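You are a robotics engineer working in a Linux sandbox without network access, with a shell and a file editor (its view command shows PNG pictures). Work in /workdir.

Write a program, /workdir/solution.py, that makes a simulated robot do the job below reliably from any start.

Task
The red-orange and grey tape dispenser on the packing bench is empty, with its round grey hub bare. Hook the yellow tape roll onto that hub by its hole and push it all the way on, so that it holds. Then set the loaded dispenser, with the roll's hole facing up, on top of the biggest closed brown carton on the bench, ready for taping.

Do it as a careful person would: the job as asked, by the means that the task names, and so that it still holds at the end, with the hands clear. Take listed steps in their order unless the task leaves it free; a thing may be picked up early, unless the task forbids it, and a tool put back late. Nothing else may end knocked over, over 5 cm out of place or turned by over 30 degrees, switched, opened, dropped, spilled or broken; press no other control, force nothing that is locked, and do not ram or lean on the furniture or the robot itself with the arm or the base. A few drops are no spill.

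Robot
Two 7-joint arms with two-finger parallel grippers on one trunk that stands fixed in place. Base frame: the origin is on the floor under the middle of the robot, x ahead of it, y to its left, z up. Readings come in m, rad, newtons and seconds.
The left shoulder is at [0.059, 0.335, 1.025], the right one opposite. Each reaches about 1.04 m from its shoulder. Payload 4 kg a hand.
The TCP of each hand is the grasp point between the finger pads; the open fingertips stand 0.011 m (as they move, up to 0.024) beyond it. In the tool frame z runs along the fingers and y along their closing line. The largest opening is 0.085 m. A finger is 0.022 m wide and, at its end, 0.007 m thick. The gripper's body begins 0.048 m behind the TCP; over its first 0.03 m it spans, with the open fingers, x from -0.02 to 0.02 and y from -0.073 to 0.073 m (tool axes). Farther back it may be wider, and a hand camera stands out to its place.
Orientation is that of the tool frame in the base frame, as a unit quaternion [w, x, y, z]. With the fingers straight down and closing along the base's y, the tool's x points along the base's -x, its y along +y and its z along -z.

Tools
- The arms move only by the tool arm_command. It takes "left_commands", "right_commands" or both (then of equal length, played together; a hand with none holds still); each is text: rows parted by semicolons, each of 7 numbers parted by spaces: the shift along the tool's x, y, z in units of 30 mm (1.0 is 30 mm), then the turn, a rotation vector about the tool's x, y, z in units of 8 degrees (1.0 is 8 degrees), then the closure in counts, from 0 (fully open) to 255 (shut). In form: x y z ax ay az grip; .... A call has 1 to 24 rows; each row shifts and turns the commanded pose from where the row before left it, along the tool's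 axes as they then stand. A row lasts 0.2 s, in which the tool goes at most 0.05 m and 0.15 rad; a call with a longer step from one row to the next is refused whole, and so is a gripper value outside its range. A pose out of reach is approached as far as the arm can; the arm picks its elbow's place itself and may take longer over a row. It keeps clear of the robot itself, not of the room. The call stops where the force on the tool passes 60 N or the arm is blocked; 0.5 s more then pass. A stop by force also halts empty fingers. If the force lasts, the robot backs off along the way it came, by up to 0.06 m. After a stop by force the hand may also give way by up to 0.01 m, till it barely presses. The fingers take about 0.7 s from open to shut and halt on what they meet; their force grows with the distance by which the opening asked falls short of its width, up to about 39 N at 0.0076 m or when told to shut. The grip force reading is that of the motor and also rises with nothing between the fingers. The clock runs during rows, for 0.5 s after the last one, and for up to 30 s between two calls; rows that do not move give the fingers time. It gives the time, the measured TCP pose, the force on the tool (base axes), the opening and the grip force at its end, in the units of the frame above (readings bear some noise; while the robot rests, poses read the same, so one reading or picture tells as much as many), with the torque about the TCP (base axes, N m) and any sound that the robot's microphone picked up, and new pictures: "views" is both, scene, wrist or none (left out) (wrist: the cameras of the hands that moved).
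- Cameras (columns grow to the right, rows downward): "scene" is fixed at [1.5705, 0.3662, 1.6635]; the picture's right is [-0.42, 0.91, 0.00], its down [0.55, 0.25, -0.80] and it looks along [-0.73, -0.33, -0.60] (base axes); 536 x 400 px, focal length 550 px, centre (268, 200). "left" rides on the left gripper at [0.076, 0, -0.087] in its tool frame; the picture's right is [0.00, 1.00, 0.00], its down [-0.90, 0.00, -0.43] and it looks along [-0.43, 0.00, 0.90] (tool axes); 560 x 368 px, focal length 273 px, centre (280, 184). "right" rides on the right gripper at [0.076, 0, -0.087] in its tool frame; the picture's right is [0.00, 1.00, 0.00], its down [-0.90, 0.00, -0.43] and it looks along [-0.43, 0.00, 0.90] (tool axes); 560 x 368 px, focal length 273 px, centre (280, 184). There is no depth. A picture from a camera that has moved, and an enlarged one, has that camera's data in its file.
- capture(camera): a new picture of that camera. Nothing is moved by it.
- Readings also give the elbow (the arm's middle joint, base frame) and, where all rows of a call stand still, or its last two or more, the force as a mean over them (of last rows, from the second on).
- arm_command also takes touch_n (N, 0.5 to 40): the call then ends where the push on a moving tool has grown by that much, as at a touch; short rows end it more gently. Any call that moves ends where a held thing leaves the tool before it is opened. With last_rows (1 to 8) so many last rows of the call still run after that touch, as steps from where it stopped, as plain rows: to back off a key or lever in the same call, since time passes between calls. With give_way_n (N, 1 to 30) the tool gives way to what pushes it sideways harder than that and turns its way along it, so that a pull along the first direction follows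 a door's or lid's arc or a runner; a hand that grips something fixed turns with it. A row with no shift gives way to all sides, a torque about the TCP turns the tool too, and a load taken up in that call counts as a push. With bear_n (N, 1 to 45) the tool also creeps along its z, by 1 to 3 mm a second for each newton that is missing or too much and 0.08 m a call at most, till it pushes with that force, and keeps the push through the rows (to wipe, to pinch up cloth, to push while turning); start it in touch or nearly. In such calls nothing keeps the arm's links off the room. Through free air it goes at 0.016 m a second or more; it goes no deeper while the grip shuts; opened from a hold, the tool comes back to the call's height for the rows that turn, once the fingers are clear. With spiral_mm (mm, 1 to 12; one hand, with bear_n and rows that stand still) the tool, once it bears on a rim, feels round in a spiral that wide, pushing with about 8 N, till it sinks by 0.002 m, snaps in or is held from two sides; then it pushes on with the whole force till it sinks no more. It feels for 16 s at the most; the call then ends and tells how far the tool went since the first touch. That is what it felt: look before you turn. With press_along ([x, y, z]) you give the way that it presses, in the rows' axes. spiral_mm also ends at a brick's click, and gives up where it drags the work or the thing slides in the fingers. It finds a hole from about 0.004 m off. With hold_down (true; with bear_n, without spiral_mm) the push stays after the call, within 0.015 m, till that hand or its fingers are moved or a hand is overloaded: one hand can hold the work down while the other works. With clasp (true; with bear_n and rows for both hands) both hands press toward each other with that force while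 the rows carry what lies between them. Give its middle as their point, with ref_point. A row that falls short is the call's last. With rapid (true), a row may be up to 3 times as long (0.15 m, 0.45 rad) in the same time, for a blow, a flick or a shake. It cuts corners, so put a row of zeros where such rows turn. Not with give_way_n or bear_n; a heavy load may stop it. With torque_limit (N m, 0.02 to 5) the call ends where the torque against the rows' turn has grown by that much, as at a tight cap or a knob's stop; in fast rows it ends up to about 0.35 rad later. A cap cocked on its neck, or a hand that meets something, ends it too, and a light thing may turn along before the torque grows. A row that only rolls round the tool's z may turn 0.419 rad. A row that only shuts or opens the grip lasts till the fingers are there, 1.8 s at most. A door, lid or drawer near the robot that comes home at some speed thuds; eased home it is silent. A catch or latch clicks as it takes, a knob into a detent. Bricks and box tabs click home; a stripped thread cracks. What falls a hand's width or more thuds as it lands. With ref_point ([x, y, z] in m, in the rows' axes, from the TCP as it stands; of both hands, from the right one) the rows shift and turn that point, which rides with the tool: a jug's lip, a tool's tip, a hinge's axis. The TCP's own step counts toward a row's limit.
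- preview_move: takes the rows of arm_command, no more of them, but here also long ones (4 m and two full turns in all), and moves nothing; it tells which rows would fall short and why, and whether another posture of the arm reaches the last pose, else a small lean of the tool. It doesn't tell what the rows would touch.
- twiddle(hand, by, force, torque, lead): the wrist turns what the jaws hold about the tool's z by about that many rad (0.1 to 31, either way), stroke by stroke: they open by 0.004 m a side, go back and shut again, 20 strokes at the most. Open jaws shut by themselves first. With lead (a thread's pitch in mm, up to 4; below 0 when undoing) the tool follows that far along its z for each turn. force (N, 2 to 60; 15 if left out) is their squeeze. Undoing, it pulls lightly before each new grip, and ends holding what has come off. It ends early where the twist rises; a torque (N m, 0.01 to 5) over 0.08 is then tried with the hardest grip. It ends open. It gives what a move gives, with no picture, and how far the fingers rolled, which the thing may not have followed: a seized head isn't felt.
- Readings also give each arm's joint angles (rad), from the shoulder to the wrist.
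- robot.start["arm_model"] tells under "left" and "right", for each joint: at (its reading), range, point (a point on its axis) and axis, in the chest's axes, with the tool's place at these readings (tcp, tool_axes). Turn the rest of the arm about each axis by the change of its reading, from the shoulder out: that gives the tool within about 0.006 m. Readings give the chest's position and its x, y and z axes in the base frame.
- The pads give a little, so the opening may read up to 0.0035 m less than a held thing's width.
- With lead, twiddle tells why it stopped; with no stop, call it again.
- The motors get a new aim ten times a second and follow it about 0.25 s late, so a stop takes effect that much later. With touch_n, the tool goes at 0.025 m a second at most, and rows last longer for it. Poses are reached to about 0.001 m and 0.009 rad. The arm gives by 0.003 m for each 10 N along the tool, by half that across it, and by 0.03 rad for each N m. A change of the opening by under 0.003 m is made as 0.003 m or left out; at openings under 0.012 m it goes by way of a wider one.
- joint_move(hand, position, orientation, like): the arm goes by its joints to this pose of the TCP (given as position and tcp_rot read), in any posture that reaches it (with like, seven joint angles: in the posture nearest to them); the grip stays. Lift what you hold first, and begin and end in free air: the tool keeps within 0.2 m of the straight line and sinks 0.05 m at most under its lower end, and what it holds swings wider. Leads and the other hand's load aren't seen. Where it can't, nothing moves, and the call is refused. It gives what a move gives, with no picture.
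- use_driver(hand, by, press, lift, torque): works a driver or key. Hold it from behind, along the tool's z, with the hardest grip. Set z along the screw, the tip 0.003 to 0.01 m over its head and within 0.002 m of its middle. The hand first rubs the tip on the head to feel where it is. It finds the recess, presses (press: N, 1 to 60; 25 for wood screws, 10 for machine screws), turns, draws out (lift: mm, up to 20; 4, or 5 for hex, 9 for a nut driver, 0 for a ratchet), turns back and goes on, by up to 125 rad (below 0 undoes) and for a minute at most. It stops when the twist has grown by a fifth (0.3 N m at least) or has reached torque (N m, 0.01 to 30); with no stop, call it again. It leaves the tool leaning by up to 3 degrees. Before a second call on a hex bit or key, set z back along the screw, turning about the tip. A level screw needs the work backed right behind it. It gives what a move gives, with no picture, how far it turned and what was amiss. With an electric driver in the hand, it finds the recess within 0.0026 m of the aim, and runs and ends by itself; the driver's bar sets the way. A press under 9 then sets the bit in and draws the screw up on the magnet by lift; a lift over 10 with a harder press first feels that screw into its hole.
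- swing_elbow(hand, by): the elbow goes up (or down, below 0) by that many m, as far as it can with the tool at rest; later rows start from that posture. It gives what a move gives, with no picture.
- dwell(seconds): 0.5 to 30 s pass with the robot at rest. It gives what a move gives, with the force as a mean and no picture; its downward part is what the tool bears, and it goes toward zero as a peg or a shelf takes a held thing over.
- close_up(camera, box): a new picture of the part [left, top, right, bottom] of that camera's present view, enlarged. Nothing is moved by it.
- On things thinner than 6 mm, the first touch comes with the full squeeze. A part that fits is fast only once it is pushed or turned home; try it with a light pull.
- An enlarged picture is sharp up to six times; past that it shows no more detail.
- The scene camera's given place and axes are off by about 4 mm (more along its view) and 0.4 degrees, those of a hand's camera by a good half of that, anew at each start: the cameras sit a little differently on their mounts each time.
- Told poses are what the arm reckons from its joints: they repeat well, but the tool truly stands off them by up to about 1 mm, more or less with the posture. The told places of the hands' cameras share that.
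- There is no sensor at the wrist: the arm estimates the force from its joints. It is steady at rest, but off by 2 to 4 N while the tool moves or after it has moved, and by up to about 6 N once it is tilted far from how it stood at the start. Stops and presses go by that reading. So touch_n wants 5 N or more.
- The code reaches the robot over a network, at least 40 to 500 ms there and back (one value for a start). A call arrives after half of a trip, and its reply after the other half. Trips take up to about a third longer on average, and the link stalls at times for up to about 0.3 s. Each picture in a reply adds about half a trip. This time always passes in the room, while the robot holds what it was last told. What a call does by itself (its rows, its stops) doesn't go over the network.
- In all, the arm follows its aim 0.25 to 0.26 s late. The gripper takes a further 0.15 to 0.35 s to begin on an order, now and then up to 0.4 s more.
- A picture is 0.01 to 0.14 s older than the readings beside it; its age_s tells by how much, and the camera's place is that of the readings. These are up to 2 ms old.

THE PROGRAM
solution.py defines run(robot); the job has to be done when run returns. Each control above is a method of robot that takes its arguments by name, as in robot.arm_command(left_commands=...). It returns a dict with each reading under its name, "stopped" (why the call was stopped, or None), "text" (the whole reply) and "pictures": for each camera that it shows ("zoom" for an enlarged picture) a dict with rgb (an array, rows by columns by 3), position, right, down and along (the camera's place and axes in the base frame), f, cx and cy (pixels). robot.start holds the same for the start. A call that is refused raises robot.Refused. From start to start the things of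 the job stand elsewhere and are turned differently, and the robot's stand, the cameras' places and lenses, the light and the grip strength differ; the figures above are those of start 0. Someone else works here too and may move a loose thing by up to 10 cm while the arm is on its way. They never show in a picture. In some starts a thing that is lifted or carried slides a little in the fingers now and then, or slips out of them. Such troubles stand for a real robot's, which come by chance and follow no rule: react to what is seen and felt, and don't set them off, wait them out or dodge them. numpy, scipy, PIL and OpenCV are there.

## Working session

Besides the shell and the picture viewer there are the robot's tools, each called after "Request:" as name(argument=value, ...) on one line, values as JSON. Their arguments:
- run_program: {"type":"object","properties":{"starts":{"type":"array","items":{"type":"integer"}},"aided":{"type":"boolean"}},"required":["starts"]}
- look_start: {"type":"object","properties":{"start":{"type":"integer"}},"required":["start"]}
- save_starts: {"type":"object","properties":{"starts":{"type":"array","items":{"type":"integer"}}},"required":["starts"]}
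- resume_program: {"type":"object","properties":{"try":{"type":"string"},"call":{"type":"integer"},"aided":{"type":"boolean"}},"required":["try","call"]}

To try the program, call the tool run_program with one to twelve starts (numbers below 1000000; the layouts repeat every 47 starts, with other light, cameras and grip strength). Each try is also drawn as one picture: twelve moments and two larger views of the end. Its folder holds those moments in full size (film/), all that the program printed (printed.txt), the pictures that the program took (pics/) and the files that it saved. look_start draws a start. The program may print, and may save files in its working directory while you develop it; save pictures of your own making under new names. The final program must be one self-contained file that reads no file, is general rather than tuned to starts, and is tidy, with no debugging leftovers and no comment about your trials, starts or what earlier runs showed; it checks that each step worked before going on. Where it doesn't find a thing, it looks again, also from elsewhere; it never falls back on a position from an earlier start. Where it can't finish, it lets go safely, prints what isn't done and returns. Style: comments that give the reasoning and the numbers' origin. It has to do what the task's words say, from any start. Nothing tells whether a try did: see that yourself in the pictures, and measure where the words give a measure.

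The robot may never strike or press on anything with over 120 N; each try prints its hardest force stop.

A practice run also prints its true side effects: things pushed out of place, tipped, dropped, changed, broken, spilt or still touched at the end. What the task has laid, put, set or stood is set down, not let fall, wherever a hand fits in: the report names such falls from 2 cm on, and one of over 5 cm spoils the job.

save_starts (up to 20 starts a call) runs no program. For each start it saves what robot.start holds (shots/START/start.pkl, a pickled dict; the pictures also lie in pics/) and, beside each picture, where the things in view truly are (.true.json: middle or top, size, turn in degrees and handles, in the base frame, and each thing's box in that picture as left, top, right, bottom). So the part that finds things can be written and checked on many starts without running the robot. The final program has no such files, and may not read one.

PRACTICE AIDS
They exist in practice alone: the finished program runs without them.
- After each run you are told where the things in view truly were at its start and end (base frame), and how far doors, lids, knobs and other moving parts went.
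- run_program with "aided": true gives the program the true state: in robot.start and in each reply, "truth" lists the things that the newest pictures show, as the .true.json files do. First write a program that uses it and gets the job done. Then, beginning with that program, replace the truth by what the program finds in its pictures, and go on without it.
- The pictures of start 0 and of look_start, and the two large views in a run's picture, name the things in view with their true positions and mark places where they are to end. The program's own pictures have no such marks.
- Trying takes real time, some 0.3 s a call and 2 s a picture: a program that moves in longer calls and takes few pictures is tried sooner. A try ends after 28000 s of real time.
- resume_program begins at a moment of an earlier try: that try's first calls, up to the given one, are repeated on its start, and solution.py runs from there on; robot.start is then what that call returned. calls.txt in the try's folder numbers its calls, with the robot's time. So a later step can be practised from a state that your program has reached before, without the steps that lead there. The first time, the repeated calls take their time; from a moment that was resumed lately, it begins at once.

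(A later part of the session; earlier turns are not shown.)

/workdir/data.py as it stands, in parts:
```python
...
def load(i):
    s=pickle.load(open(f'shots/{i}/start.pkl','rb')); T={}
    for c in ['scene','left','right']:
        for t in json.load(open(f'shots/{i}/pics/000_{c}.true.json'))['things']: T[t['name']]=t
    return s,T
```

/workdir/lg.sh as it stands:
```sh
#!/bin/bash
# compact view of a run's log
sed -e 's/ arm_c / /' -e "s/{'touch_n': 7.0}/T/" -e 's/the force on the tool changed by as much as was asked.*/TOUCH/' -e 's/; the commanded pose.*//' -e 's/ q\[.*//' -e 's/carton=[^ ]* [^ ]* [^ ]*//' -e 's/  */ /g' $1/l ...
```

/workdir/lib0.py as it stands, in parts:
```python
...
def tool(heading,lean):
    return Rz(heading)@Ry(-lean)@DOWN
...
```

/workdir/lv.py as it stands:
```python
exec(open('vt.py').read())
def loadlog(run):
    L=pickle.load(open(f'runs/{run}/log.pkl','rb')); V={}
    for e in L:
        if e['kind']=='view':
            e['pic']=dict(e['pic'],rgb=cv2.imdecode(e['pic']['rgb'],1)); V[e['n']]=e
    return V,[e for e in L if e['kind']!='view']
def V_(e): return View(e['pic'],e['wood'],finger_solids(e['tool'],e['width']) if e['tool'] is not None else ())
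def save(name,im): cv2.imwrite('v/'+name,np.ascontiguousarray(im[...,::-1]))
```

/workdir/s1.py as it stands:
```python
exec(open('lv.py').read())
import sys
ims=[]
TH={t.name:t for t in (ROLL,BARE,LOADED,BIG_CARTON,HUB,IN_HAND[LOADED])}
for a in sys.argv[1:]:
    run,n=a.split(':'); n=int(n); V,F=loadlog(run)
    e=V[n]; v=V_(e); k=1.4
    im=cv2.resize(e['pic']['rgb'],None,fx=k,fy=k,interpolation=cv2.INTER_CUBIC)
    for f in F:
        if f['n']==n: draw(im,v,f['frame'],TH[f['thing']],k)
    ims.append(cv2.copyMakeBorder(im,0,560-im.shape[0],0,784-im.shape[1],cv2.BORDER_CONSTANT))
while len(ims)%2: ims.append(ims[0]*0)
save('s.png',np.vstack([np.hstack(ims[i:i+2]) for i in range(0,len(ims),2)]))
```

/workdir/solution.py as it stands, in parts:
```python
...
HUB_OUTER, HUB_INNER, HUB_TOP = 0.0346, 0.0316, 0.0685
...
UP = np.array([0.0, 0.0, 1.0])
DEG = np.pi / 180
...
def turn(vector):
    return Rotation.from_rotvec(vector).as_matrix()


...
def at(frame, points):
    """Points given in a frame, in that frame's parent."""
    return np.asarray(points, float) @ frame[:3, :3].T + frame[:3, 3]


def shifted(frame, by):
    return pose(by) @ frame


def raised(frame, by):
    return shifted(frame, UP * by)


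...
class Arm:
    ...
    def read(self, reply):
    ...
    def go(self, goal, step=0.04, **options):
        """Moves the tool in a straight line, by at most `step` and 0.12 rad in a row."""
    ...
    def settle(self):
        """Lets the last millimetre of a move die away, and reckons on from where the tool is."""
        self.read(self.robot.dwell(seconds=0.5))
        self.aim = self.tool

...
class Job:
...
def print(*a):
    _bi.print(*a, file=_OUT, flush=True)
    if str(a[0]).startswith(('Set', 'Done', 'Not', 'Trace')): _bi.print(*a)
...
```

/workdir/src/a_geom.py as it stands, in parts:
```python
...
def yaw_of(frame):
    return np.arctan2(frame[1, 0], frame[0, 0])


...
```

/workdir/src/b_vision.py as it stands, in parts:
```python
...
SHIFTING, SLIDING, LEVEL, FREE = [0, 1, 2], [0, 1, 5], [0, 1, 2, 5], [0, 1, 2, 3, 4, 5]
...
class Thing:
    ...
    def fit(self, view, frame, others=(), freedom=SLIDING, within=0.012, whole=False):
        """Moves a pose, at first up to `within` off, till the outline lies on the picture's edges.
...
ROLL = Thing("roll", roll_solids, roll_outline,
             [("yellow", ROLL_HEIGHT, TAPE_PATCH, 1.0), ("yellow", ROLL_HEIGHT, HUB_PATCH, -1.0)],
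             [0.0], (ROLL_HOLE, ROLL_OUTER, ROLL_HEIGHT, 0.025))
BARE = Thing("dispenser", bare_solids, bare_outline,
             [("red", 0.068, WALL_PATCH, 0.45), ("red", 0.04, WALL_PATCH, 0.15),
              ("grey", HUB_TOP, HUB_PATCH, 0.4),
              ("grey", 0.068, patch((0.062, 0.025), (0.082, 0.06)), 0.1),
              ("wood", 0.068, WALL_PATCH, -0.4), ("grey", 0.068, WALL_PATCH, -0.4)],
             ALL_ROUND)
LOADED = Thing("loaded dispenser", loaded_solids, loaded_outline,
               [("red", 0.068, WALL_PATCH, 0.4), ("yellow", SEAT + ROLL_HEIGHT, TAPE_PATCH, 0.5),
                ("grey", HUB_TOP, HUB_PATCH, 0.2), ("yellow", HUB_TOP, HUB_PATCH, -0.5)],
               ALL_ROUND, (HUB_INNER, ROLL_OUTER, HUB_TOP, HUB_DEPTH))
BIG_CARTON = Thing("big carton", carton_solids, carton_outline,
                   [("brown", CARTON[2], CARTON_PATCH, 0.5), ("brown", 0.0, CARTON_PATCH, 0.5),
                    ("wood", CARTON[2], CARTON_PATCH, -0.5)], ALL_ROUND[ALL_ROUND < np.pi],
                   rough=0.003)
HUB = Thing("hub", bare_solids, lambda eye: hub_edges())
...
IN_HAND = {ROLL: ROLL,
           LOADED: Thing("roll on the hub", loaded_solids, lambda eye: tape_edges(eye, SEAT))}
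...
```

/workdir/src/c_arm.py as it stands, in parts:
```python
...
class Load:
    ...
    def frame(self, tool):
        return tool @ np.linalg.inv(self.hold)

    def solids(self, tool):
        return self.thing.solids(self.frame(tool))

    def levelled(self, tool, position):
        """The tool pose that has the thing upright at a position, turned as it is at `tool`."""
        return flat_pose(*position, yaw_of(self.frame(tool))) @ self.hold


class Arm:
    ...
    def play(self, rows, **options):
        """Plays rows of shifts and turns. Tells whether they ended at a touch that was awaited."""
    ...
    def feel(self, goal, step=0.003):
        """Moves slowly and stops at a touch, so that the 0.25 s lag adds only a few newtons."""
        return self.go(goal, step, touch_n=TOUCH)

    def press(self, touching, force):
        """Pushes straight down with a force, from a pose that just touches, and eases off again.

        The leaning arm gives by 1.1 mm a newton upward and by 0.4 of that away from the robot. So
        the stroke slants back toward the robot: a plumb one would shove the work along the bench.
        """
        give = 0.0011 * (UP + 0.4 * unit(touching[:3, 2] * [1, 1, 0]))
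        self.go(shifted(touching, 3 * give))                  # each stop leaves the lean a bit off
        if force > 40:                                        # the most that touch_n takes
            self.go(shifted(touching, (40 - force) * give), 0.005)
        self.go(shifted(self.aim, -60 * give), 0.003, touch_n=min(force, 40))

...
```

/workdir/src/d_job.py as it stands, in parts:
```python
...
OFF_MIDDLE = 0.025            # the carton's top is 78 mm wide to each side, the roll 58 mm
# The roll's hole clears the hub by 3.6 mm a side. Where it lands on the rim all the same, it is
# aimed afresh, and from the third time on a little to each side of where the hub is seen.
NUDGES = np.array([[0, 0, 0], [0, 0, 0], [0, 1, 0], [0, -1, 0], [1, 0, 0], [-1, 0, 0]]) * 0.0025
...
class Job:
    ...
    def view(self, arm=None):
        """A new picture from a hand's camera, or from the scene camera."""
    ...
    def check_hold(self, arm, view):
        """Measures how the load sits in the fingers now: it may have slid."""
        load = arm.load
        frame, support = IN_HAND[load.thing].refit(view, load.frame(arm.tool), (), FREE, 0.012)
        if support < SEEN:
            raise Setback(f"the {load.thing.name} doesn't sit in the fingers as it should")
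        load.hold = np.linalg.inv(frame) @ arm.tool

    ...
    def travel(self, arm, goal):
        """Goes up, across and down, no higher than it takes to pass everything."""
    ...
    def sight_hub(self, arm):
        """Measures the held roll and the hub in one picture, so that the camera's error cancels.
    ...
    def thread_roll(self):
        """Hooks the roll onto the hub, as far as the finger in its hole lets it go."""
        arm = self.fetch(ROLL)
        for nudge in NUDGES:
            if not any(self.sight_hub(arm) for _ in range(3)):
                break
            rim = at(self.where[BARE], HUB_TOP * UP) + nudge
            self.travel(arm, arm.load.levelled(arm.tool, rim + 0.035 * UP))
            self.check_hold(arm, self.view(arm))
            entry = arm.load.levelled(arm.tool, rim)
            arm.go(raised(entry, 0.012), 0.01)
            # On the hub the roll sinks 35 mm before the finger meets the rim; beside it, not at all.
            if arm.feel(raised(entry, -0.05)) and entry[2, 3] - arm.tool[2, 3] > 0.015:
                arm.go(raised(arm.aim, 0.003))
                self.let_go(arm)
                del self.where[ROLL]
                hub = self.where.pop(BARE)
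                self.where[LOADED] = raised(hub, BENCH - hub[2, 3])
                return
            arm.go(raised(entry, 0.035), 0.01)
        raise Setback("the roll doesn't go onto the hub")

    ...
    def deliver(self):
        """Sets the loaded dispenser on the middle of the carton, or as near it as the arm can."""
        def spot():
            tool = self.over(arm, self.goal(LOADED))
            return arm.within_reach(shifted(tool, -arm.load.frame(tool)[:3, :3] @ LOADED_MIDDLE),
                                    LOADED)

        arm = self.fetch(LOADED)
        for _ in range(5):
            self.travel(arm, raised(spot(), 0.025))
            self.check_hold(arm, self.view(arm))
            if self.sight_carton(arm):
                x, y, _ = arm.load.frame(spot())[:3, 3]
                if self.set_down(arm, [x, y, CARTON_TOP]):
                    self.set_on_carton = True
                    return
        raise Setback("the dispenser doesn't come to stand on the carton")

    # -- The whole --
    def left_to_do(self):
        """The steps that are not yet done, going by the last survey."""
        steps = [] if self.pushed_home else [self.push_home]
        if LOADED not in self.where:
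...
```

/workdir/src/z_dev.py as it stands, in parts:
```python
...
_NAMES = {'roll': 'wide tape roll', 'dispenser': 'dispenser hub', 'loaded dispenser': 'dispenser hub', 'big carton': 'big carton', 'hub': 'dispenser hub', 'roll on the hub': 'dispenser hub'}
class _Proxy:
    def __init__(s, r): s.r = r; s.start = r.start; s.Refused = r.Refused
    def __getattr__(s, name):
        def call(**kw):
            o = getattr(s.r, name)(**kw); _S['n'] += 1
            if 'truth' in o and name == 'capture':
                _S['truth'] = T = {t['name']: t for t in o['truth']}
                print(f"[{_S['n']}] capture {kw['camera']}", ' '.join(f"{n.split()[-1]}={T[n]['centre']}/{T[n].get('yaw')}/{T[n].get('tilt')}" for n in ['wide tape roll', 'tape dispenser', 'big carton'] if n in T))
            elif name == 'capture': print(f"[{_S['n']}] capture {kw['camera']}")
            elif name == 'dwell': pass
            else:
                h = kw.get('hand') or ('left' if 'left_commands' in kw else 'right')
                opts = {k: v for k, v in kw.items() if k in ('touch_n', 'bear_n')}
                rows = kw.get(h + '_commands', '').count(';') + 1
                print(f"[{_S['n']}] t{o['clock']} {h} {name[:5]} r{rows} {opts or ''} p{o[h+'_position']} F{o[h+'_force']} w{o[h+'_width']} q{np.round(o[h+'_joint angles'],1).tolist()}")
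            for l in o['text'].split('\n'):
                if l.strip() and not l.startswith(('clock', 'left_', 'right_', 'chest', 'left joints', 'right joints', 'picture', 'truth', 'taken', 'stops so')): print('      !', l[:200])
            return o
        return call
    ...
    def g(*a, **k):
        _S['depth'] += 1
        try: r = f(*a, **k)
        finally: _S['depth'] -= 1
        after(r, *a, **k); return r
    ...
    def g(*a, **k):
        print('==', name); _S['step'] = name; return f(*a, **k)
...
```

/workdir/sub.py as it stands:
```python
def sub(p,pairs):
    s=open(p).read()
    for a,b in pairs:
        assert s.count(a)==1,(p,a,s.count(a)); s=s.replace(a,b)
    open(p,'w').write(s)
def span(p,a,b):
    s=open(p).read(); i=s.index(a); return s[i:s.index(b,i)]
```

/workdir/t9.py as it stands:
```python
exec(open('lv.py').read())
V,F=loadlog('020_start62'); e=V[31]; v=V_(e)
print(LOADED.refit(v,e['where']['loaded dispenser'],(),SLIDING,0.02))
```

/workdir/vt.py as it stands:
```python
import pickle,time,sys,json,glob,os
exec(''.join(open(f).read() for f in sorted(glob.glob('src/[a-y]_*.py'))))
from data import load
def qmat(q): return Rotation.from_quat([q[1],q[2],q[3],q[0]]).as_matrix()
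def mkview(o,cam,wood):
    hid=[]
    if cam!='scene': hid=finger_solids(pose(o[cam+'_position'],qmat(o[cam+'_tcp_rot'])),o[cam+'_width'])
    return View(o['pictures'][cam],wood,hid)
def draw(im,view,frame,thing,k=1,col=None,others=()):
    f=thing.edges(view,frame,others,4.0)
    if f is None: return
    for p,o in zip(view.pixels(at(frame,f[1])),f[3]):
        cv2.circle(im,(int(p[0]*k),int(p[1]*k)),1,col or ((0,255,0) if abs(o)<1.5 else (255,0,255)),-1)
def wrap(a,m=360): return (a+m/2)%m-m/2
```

View /workdir/v/s.png

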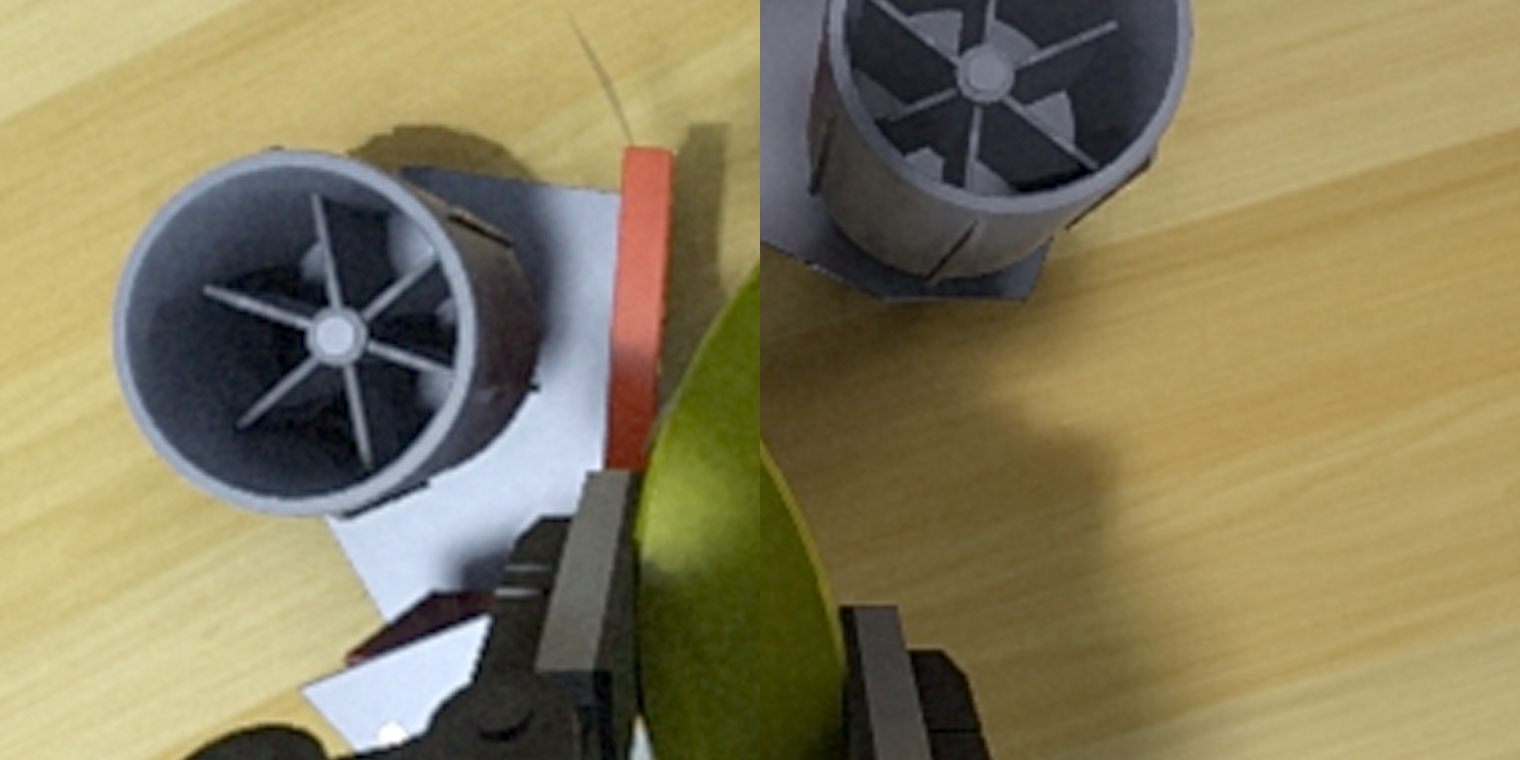

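```bash
cd /workdir && cat src/[a-y]_*.py > solution.py && cat >> solution.py <<'EOF'

def run(robot):
    job = Job.__new__(Job); 
    class S: pass
    o = robot.dwell(seconds=0.5)
    r = S(); r.start = o
    arm = Arm(r, 'left'); arm.robot = robot; arm.opening = 0
    base = shifted(arm.tool, [0.0002, 0.0008, 0]); base[2, 3] = 0.8418
    arm.go(raised(base, 0.006), 0.01); arm.settle()
    for a in range(0, 360, 30):
        d = turn(UP * (a + 24) * DEG)[:, 0]; out = []
        for rad in (2, 3, 4, 5):
            t = shifted(base, d * rad * 0.001)
            arm.settle(); arm.go(raised(t, 0.006)); arm.settle()
            e = (arm.tool - base)[:3, 3] @ d * 1000
            hit = arm.go(raised(t, -0.014), 0.002, touch_n=5)
            e2 = (arm.tool - base)[:3, 3]
            out.append(f"{e:.1f}/{e2 @ d * 1000:.1f}" + (f" HIT z{e2[2]*1000:.1f}" if hit else ''))
            arm.go(raised(arm.aim, base[2, 3] + 0.006 - arm.aim[2, 3]), 0.01)
            if hit: break
        T = {t['name']: t for t in robot.capture(camera='left')['truth']}
        print(a, out, T['dispenser hub']['centre'][:2], T['wide tape roll']['tilt'], np.round((np.array(T['wide tape roll']['centre']) - arm.tool[:3, 3]) * 1000))
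EOF
```

```text
(no output)
```

Request:
resume_program(try="025_start66", call=22, aided=true)

```text
start 66: the program ran to its end; ended at 134 s after 83 calls; force stops 0; side effects: dispenser roll is still touched; picture: runs/026_start66/film.png
truly, at the start (base frame, m): dispenser hub middle [0.909, 0.011, 0.743], turned to -0.0 degrees (shut 0.0, open 360.0); tape dispenser middle [0.912, 0.032, 0.749], turned 24.0 degrees; big carton middle [0.601, -0.045, 0.775], turned 177.0 degrees; wide tape roll middle [0.67, 0.28, 0.74], turned -90.0 degrees
truly, at the end (base frame, m): dispenser hub middle [0.921, 0.006, 0.743], turned to 0.8 degrees (shut 0.0, open 360.0); tape dispenser middle [0.922, 0.027, 0.749], turned 29.0 degrees; big carton middle [0.601, -0.045, 0.775], turned 177.0 degrees; wide tape roll middle [0.914, 0.011, 0.813], turned -117.0 degrees; paper strip middle [1.065, -0.117, 0.711], its own corners [[1.045, -0.113, 0.71], [1.082, -0.127, 0.71], [1.085, -0.122, 0.71], [1.048, -0.107, 0.71]], 100% lying open; small carton middle [1.17, 0.022, 0.755], turned -91.0 degrees; small carton middle [1.174, -0.097, 0.755], turned -90.0 degrees; small carton middle [1.171, 0.134, 0.755], turned -91.0 degrees; sheet end middle [1.172, -0.191, 0.712], turned to 0.0 degrees (shut -120.0, open 120.0); fragile label middle [1.151, -0.236, 0.713], turned -79.0 degrees; sheet end middle [1.225, -0.181, 0.71], turned to -0.0 degrees (shut -120.0, open 120.0); sheet end middle [1.222, -0.191, 0.711], turned to 0.0 degrees (shut -120.0, open 120.0); packing carton right flap middle [0.93, 0.38, 0.866], turned to 5.0 degrees (shut -90.0, open 60.0); label sheet middle [1.189, -0.274, 0.712], turned -79.0 degrees; label sheet middle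 [1.188, -0.279, 0.712], turned -86.0 degrees; fragile label middle [1.169, -0.325, 0.713], turned -79.0 degrees
truly, parts that move: dispenser hub turns from 0 (shut) to 360 (open) degrees: -0 at the start, -0.4 to 0.9 on the way, 0.8 at the end; packing carton front flap turns from -90 (shut) to 60 (open) degrees: 6 at the start, 6 to 6 on the way, 6 at the end; packing carton right flap turns from -90 (shut) to 60 (open) degrees: 5 at the start, 5 to 5 on the way, 5 at the end; sheet end turns from -120 (shut) to 120 (open) degrees: 0 at the start, 0 to 0 on the way, 0 at the end; sheet end turns from -120 (shut) to 120 (open) degrees: 0 at the start, 0 to 0 on the way, 0 at the end; sheet end turns from -120 (shut) to 120 (open) degrees: -0 at the start, -0 to -0 on the way, -0 at the end; sheet end turns from -120 (shut) to 120 (open) degrees: 0 at the start, 0 to 0 on the way, 0 at the end
0 ['2.3/1.5', '3.0/2.2', '3.5/3.5 HIT z-11.2'] [0.919, 0.009] 4 [ 33.  36. -37.]
30 ['1.8/2.5 HIT z-11.2'] [0.915, 0.007] 4 [ 32.  36. -35.]
60 ['2.4/1.8 HIT z6.3'] [0.92, 0.006] 4 [ 32.  36. -35.]
90 ['2.6/2.8 HIT z6.0'] [0.92, 0.006] 4 [ 32.  36. -35.]
120 ['2.0/2.7 HIT z6.2'] [0.92, 0.006] 4 [ 32.  36. -35.]
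150 ['2.0/2.0 HIT z6.0'] [0.921, 0.006] 4 [ 32.  37. -35.]
180 ['1.6/2.6 HIT z6.1'] [0.921, 0.006] 4 [ 32.  37. -35.]
210 ['1.7/1.8 HIT z5.6'] [0.921, 0.006] 3 [ 32.  36. -35.]
240 ['2.4/2.3 HIT z5.4'] [0.921, 0.006] 3 [ 33.  36. -35.]
270 ['2.2/2.2 HIT z5.4'] [0.921, 0.006] 4 [ 32.  36. -35.]
300 ['2.6/2.2 HIT z5.2'] [0.921, 0.006] 4 [ 33.  36. -35.]
330 ['2.4/1.2 HIT z5.4'] [0.921, 0.006] 3 [ 32.  37. -35.]
```

```bash
cd /workdir && cat src/[a-y]_*.py > solution.py && cat >> solution.py <<'EOF'

def run(robot):
    class S: pass
    o = robot.dwell(seconds=0.5)
    r = S(); r.start = o
    arm = Arm(r, 'left'); arm.robot = robot; arm.opening = 0
    base = shifted(arm.tool, [0.0002, 0.0008, 0]); base[2, 3] = 0.8418
    arm.go(raised(base, 0.008), 0.01); arm.settle()
    for a in (90, 180, 270, 135, 225, 315, 45, 0):
        d = turn(UP * (a + 24) * DEG)[:, 0]; out = []
        for rad in (2.2, 3.2, 4.2):
            t = shifted(base, d * rad * 0.001)
            arm.settle(); arm.go(raised(t, 0.008)); arm.settle()
            e = (arm.tool - base)[:3, 3] @ d * 1000
            hit = arm.go(raised(t, -0.008), 0.002, touch_n=5)
            e2 = (arm.tool - base)[:3, 3]
            T = {t['name']: t for t in robot.capture(camera='left')['truth']}
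            out.append(f"{e:.1f}/{e2 @ d * 1000:.1f}" + (f" HIT z{e2[2]*1000:.1f}" if hit else '') + f" {T['dispenser hub']['centre'][:2]} t{T['wide tape roll']['tilt']}")
            arm.go(raised(arm.aim, base[2, 3] + 0.008 - arm.aim[2, 3]), 0.004)
            if hit or T['wide tape roll']['tilt'] > 2: break
        print(a, out)
EOF
```

```text
(no output)
```

Request:
resume_program(try="025_start66", call=22, aided=true)

```text
start 66: the program ran to its end; ended at 130 s after 75 calls; force stops 0; side effects: dispenser roll is still touched; picture: runs/027_start66/film.png
truly, at the start (base frame, m): dispenser hub middle [0.909, 0.011, 0.743], turned to -0.0 degrees (shut 0.0, open 360.0); tape dispenser middle [0.912, 0.032, 0.749], turned 24.0 degrees; big carton middle [0.601, -0.045, 0.775], turned 177.0 degrees; wide tape roll middle [0.67, 0.28, 0.74], turned -90.0 degrees
truly, at the end (base frame, m): dispenser hub middle [0.907, 0.012, 0.743], turned to -8.2 degrees (shut 0.0, open 360.0); tape dispenser middle [0.91, 0.033, 0.749], turned 22.0 degrees; big carton middle [0.601, -0.045, 0.775], turned 177.0 degrees; wide tape roll middle [0.912, 0.012, 0.817], turned -118.0 degrees; paper strip middle [1.065, -0.117, 0.711], its own corners [[1.045, -0.113, 0.71], [1.082, -0.127, 0.71], [1.085, -0.122, 0.71], [1.048, -0.107, 0.71]], 100% lying open; small carton middle [1.17, 0.022, 0.755], turned -91.0 degrees; small carton middle [1.174, -0.097, 0.755], turned -90.0 degrees; small carton middle [1.171, 0.134, 0.755], turned -91.0 degrees; sheet end middle [1.172, -0.191, 0.712], turned to 0.0 degrees (shut -120.0, open 120.0); fragile label middle [1.151, -0.236, 0.713], turned -79.0 degrees; sheet end middle [1.225, -0.181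, 0.71], turned to -0.0 degrees (shut -120.0, open 120.0); sheet end middle [1.222, -0.191, 0.711], turned to 0.0 degrees (shut -120.0, open 120.0); packing carton right flap middle [0.93, 0.38, 0.866], turned to 5.0 degrees (shut -90.0, open 60.0); label sheet middle [1.189, -0.274, 0.712], turned -79.0 degrees; label sheet middle [1.188, -0.279, 0.712], turned -86.0 degrees; fragile label middle [1.169, -0.325, 0.713], turned -79.0 degrees
truly, parts that move: dispenser hub turns from 0 (shut) to 360 (open) degrees: -0 at the start, -8.2 to 0.5 on the way, -8.2 at the end; sheet end turns from -120 (shut) to 120 (open) degrees: 0 at the start, 0 to 0 on the way, 0 at the end; packing carton right flap turns from -90 (shut) to 60 (open) degrees: 5 at the start, 5 to 5 on the way, 5 at the end; sheet end turns from -120 (shut) to 120 (open) degrees: -0 at the start, -0 to -0 on the way, -0 at the end; sheet end turns from -120 (shut) to 120 (open) degrees: 0 at the start, 0 to 0 on the way, 0 at the end
90 ['2.0/1.9 [0.909, 0.012] t0', '3.1/3.1 [0.908, 0.013] t0', '3.9/3.8 HIT z2.0 [0.908, 0.013] t0']
180 ['2.1/1.3 HIT z-1.2 [0.908, 0.013] t1']
270 ['1.8/2.8 HIT z-0.7 [0.908, 0.013] t0']
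135 ['1.6/2.3 [0.908, 0.012] t1', '3.8/2.8 [0.908, 0.012] t0', '3.6/4.2 [0.907, 0.012] t0']
225 ['2.2/2.4 HIT z-0.6 [0.907, 0.012] t1']
315 ['1.8/2.8 HIT z-0.2 [0.907, 0.012] t0']
45 ['2.2/1.7 HIT z-0.2 [0.907, 0.012] t0']
0 ['2.0/2.2 HIT z-0.4 [0.907, 0.012] t0']
```

```bash
cd /workdir && cat src/[a-y]_*.py > solution.py && cat >> solution.py <<'EOF'

def run(robot):
    class S: pass
    o = robot.dwell(seconds=0.5)
    r = S(); r.start = o
    arm = Arm(r, 'left'); arm.robot = robot; arm.opening = 0
    def tr():
        T = {t['name']: t for t in robot.capture(camera='left')['truth']}
        print(arm.tool[:3,3], T['dispenser hub']['centre'], T['tape dispenser']['tilt'], T['wide tape roll']['centre'], T['wide tape roll']['tilt'])
    tr()
    o = robot.arm_command(left_commands='0 0 0 0 0 0 255; 0 0 0 0 0 0 255', bear_n=8, spiral_mm=4, press_along=(-arm.tool[2, :3]).tolist())
    arm.read(o); print([l for l in o['text'].split('\n') if not l.startswith(('left', 'right', 'chest', 'truth'))]); tr()
    arm.go(raised(arm.tool, 0.0)); 
    robot.capture(camera='scene')
EOF
```

```text
(no output)
```

Request:
resume_program(try="025_start72", call=24, aided=true)

```text
start 72: the program ran to its end; ended at 61 s after 6 calls; force stops 0; side effects: dispenser hub is still touched; dispenser roll is still touched; picture: runs/028_start72/film.png
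truly, at the start (base frame, m): dispenser hub middle [0.694, 0.11, 0.743], turned to -0.0 degrees (shut 0.0, open 360.0); tape dispenser middle [0.713, 0.1, 0.749], turned -87.0 degrees; big carton middle [0.69, -0.186, 0.775], turned -27.0 degrees
truly, at the end (base frame, m): dispenser hub middle [0.699, 0.105, 0.743], turned to -5.2 degrees (shut 0.0, open 360.0); tape dispenser middle [0.719, 0.096, 0.75], turned -81.0 degrees; big carton middle [0.69, -0.186, 0.775], turned -27.0 degrees; wide tape roll middle [0.7, 0.106, 0.771], turned -110.0 degrees; packing carton right flap middle [0.98, 0.431, 0.866], turned to 5.0 degrees (shut -90.0, open 60.0); packing carton front flap middle [0.92, 0.515, 0.87], turned to 6.0 degrees (shut -90.0, open 60.0)
truly, parts that move: dispenser hub turns from 0 (shut) to 360 (open) degrees: -0 at the start, -5.2 to 0.6 on the way, -5.2 at the end; packing carton front flap turns from -90 (shut) to 60 (open) degrees: 6 at the start, 6 to 6 on the way, 6 at the end; packing carton right flap turns from -90 (shut) to 60 (open) degrees: 5 at the start, 5 to 5 on the way, 5 at the end; packing carton left flap turns from -90 (shut) to 60 (open) degrees: 7 at the start, 7 to 7 on the way, 7 at the end; packing carton back flap turns from -90 (shut) to 60 (open) degrees: 4 at the start, 4 to 4 on the way, 4 at the end
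[0.7047 0.1571 0.8447] [0.694, 0.11, 0.743] 0 [0.696, 0.111, 0.81] 0
['clock: 59.2', 'the left tool went since the first touch: [-0.001, -0.0014, -0.0337]', 'stopped in row 2 (left hand): it sank and bears again, or is held from two sides; the commanded pose is now the measured one']
[0.7046 0.1558 0.8103] [0.694, 0.109, 0.743] 0 [0.694, 0.109, 0.777] 2
```

Request:
resume_program(try="023_start53", call=19, aided=true)

```text
start 53: the program ran to its end; ended at 57 s after 6 calls; force stops 0; side effects: dispenser hub is still touched; dispenser roll is still touched; picture: runs/029_start53/film.png
truly, at the start (base frame, m): dispenser hub middle [0.615, -0.061, 0.743], turned to -0.0 degrees (shut 0.0, open 360.0); tape dispenser middle [0.61, -0.04, 0.749], turned 45.0 degrees; big carton middle [0.828, -0.276, 0.775], turned -97.0 degrees; wide tape roll middle [0.67, 0.23, 0.74], turned -90.0 degrees
truly, at the end (base frame, m): dispenser hub middle [0.624, -0.066, 0.743], turned to 7.1 degrees (shut 0.0, open 360.0); tape dispenser middle [0.622, -0.045, 0.75], turned 38.0 degrees; big carton middle [0.828, -0.276, 0.775], turned -97.0 degrees; wide tape roll middle [0.624, -0.066, 0.771], turned -110.0 degrees
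truly, parts that move: dispenser hub turns from 0 (shut) to 360 (open) degrees: -0 at the start, -1.9 to 7.1 on the way, 7.1 at the end
[ 0.5863 -0.0985  0.8406] [0.615, -0.061, 0.743] 0 [0.618, -0.062, 0.808] 1
['clock: 54.8', 'the left tool went since the first touch: [-0.0005, 0.0012, -0.0365]', 'stopped in row 2 (left hand): it sank and bears again, or is held from two sides; the commanded pose is now the measured one']
[ 0.5859 -0.0978  0.8038] [0.617, -0.061, 0.743] 0 [0.617, -0.061, 0.772] 0
```

```bash
cd /workdir && python3 s1.py 025_start68:19 025_start73:19; ./lg.sh runs/025_start73 | grep -A14 '^\[17\]' | cut -c1-140; ./lg.sh runs/025_start68 | grep -A4 '^\[19\]' | cut -c1-140
```

```text
[17] t41.7 left r5 p[0.7475, 0.2019, 0.875] F[-0.3, 0.3, -1.5] w0.0231
[19] capture left roll=[0.766, 0.246, 0.843]/-60.0/1 dispenser=[0.867, 0.129, 0.749]/-38.0/0 
 fit [19] roll q0.96 [0.7623 0.2482 0.8139] yaw 30 tilt 0.4 err [-3.8 2. 0.9]
 fit [19] dispenser q0.00 [0.7584 0.1093 0.7125] yaw -40 tilt 0.0 err [-88.6 -12.7 2.5]
[20] capture scene roll=[0.766, 0.246, 0.843]/-60.0/1 dispenser=[0.867, 0.129, 0.749]/-38.0/0 
 find [20] dispenser q0.73 [0.8441 0.108 0.71 ] yaw -38 tilt 0.0 err [ -2.9 -14. 0. ]
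[21] t47.9 left r5 p[0.8514, 0.1988, 0.8768] F[0.4, 1.1, -1.4] w0.0231
[23] capture left roll=[0.879, 0.238, 0.843]/-72.0/0 dispenser=[0.867, 0.129, 0.749]/-38.0/0 
 fit [23] roll q0.94 [0.876 0.24 0.8143] yaw 17 tilt 0.2 err [-3.1 2.1 1.3]
 fit [23] dispenser q0.89 [0.8439 0.1224 0.7124] yaw -40 tilt 0.0 err [-3.1 0.4 2.4]
 fit [23] hub q0.96 [0.8439 0.1226 0.7128] yaw -40 tilt 0.0 err [-3.1 0.6 2.8]
[24] t51.2 left r5 p[0.8192, 0.0816, 0.8776] F[0.8, 0.2, -1.6] w0.0229
[26] capture left roll=[0.848, 0.12, 0.845]/-71.0/3 dispenser=[0.867, 0.129, 0.749]/-38.0/0 
 fit [26] roll q1.00 [0.8468 0.1213 0.8162] yaw 16 tilt 3.3 err [-2.8 2. 1.1]
[27] t54.1 left r3 p[0.8204, 0.0811, 0.8557] F[0.3, 0.4, -1.9] w0.0229
[19] capture left roll=[0.529, -0.021, 0.844]/-106.0/1 dispenser=[0.597, 0.073, 0.749]/149.0/0 
 fit [19] roll q0.97 [ 0.5298 -0.0223 0.8153] yaw -12 tilt 0.5 err [ 0.9 -1. 1.3]
 fit [19] dispenser q0.53 [0.6178 0.0826 0.7123] yaw 157 tilt 0.0 err [ 1.8 -0.4 2.3]
 fit [19] hub q0.99 [0.6178 0.0826 0.7123] yaw 157 tilt 0.0 err [ 1.8 -0.4 2.3]
[20] t47.8 left r6 p[0.6337, 0.1269, 0.8763] F[2.0, -1.1, -2.1] w0.0231
```

View /workdir/v/s.png

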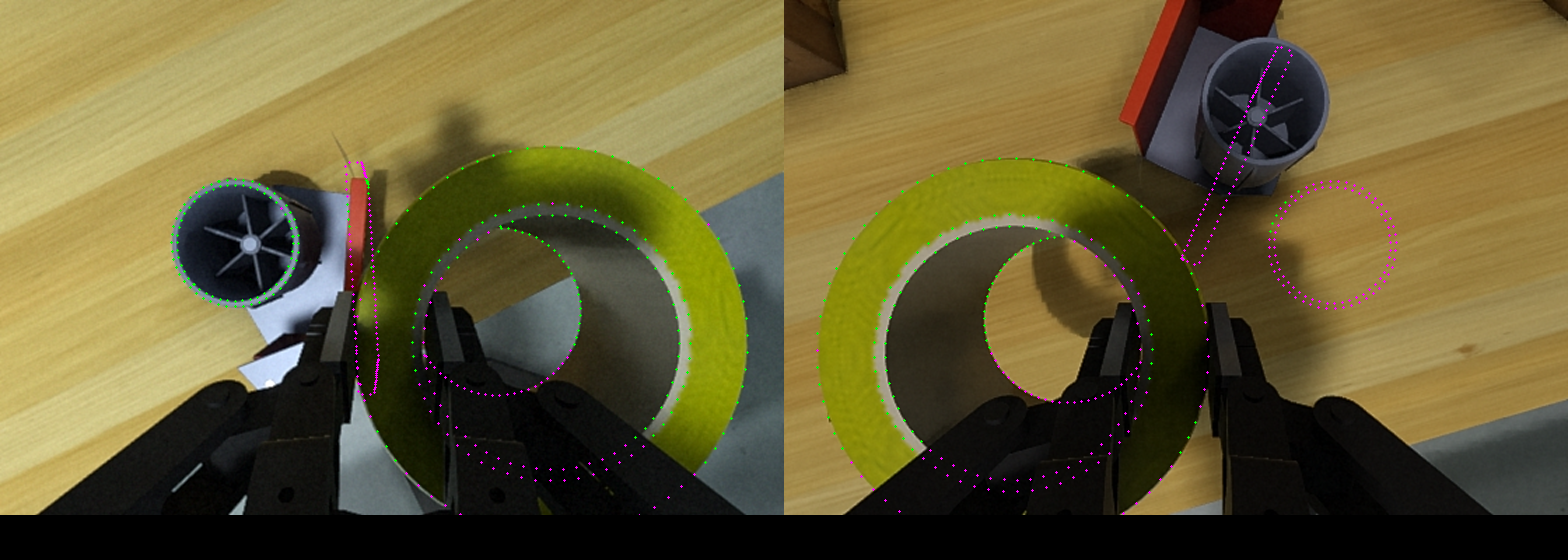

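```bash
cd /workdir && cat > t11.py <<'EOF'
exec(open('lv.py').read())
TH={t.name:t for t in (ROLL,BARE,LOADED,BIG_CARTON,HUB,IN_HAND[LOADED])}
for run,n,th in (('025_start68',19,BARE),('020_start62',31,LOADED)):
    V,F=loadlog(run); e=V[n]; v=V_(e); g=e['where'][th.name]; oth=[s for nm,f in e['loads'] for s in TH[nm].solids(f)]
    print('prior',g[:3,3],yaw_of(g)/DEG, e['truth']['dispenser hub']['centre'],e['truth']['tape dispenser']['yaw'])
    ed=th.edges
    def spy(view,frame,others,window):
        r=ed(view,frame,others,window); red=r[0]=='red'
        print(f'  w{window:.1f}',frame[:3,3].round(4),round(yaw_of(frame)/DEG,1),np.round(r[3][red][~np.isinf(r[3][red])]).tolist())
        return r
    th.edges=spy
    print(th.fit(v,g,oth,LEVEL,0.02 if th is BARE else 0.0067)[1])
    th.edges=ed
EOF
python3 t11.py | sed 's/\.0,/,/g'
```

```text
prior [0.60971862 0.08385339 0.71      ] 149.65221833749035 [0.616, 0.083, 0.743] 149.0
  w22.4 [0.6097 0.0839 0.71  ] 149.7 [-7, -7, -7, -7, -7, -7, -7, -7, -7, -7, -7, -7, 9, 9, 9, 9, 9, 9, 9, 9, 8, -10, nan, 9, 9, 9, 9, 8, 8, 8, 8, 8, 8, 7, 7, 7, 7, 7, 6, 6.0]
  w16.0 [0.6188 0.0847 0.707 ] 155.9 [nan, 5, 4, 4, 3, 3, 2, 1, 1, 0, -1, -1, -1, -2, -2, -3, -0, -0, 0, 1, 1, 1, 2, 3, 3, 3, 4, 5, 4, 6, 3, nan, 8, -1, -1, -1, -1, -2, -2, -4, -2, -1, 1, 4, 5, nan, nan, nan, nan, nan]
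  w11.5 [0.6185 0.084  0.7094] 151.6 [2, 0, 0, 0, -0, 0, -0, -1, -1, -1, -1, -1, -1, -1, -2, 3, 3, 3, 3, 4, 4, 4, 4, 4, 5, 4, 4, 6, 3, 2, 2, 3, 3, 3, 3, 2, 2, 2, 2, 1, 1, 1, 1, 0, -2, 1, 2, 7.0]
  w8.2 [0.6185 0.0841 0.7093] 151.2 [1, 0, 0, 0, -0, -0, -1, -1, -1, -1, -1, -1, -1, -1, -1, 3, 3, 4, 4, 4, 4, 4, 4, 4, 5, 4, 5, 6, 3, 2, 2, 4, 3, 3, 3, 3, 3, 2, 2, 2, 1, 1, 1, 1, -2, -2, 1, 4.0]
  w5.9 [0.6184 0.0839 0.7097] 151.1 [1, -0, 0, -0, -0, -0, -1, -1, -1, -1, -1, -1, -1, -1, -1, 4, 4, 4, 4, 4, 4, 5, 4, 5, 5, 4, 5, 2, 2, 2, 4, 3, 4, 3, 3, 3, 2, 2, 2, 1, 1, 1, 1, 1, -0, 1, 3.0]
  w4.2 [0.6183 0.0837 0.7101] 151.6 [1, -0, 0, 0, -0, -0, -1, -1, -1, -2, -1, -1, -2, -2, -2, 3, 4, 4, 4, 4, 4, 4, 4, 4, 4, 4, 4, 3, 2, 2, 3, 3, 3, 3, 3, 3, 2, 2, 2, 2, 1, 1, 0, -0, 1, 3, nan]
  w3.0 [0.618  0.0829 0.7116] 153.2 [nan, 1, 0, 0, -0, -1, -1, -2, -2, -2, -2, -2, -2, -3, -3, 2, 2, 3, 3, 3, 3, 3, 3, 2, 3, nan, nan, nan, nan, nan, 2, 2, 2, 2, 2, 2, 1, 2, 2, 1, -1, 1, 3, nan, nan, nan, nan]
  w4.0 [0.6178 0.0826 0.7124] 157.8 [nan, nan, 4, 3, 2, 1, 1, 0, -1, -2, -2, -4, -4, -4, -4, -4, 0, 1, 1, 2, 2, 2, 4, 4, 4, 4, 4, 4, nan, nan, nan, nan, 0, -0, -1, -0, 1, 2, 4, nan, nan, nan, nan, nan, nan, nan, nan, nan, nan]
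0.5714285714285714
prior [0.64027763 0.14983826 0.71      ] -174.08377637965904 [0.644, 0.154, 0.743] -175.0
  w9.0 [0.6403 0.1498 0.71  ] -174.1 []
  w7.5 [0.6431 0.1536 0.7067] -174.0 []
  w6.2 [0.6431 0.1537 0.7071] -174.0 []
  w5.2 [0.6431 0.1537 0.7071] -174.0 []
  w4.3 [0.643  0.1537 0.707 ] -174.0 []
  w3.6 [0.6431 0.1537 0.707 ] -174.0 []
  w3.0 [0.6431 0.1537 0.7069] -174.0 []
  w4.0 [0.6431 0.1537 0.707 ] -174.0 []
1.0
```

```bash
cd /workdir && python3 - <<'EOF'
exec(open('/workdir/sub.py').read())
sub('src/c_arm.py',[
('''    def press(self, touching, force):''','''    def feel_for_hole(self):
        """Bears down lightly and spirals out till the load sinks, or at most 5 mm."""
        self.play(np.zeros((2, 6)), bear_n=8, spiral_mm=5, press_along=(-self.tool[2, :3]).tolist())
        self.aim = self.tool

    def press(self, touching, force):'''),
])
p='src/d_job.py'
sub(p,[
(span(p,"# The roll's hole clears","\nWay = "),''),
(span(p,"        for nudge in NUDGES:","                arm.go(raised(arm.aim, 0.003))"),'''        for _ in range(5):
            if not any(self.sight_hub(arm) for _ in range(3)):
                break
            rim = at(self.where[BARE], HUB_TOP * UP)
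            self.travel(arm, arm.load.levelled(arm.tool, rim + 0.035 * UP))
            self.check_hold(arm, self.view(arm))
            entry = arm.load.levelled(arm.tool, rim)
            arm.go(raised(entry, 0.012), 0.01)
            # The roll sinks 35 mm before the finger meets the hub, and 68 mm where there is no hub.
            # Its hole clears the hub by only 2 mm a side, so it may stop short, on the rim or a rib.
            if arm.feel(raised(entry, -0.059)) and entry[2, 3] - arm.tool[2, 3] < 0.028:
                arm.feel_for_hole()
            if 0.015 < entry[2, 3] - arm.tool[2, 3] < 0.055:
'''),
])
sub('src/z_dev.py',[
("            o = getattr(s.r, name)(**kw); _S['n'] += 1\n","""            o = _drop(s, name, kw) or getattr(s.r, name)(**kw); _S['n'] += 1
"""),
("class _Proxy:","""_DROP = None
def _drop(s, name, kw):
    if _DROP is None or name != 'arm_command' or _S.get('dropped'): return
    h = 'left' if 'left_commands' in kw else 'right'; arm = next(a for a in _S['job'].arms if a.hand == h)
    if not arm.load or arm.load.thing.name != _DROP: return
    if 'left' not in _S: _S['left'] = int(s.start['pictures']['scene']['rgb'].sum() % (26 if _DROP == 'roll' else 20)) + 2
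    rows = kw[h + '_commands'].split(';')
    if _S['left'] >= len(rows): _S['left'] -= len(rows); return
    k = _S['left']; _S['dropped'] = True
    s.r.arm_command(**{h + '_commands': ';'.join(rows[:k] + [r.rsplit(' ', 1)[0] + (' 140' if _DROP == 'roll' else ' 115') for r in rows[k:k + 2]])})
    o = s.r.arm_command(**{h + '_commands': '0 0 0 0 0 0 255'}); print('Setback (dev drop) at', o[h + '_position']); return o
_init = Job.__init__
def _i(job, r): _S['job'] = job; _init(job, r)
Job.__init__ = _i
class _Proxy:"""),
])
EOF
./mk.sh; sed -i "s/^_DROP = None/_DROP = 'roll'/" solution.py
```

```text
1299 solution.py
```

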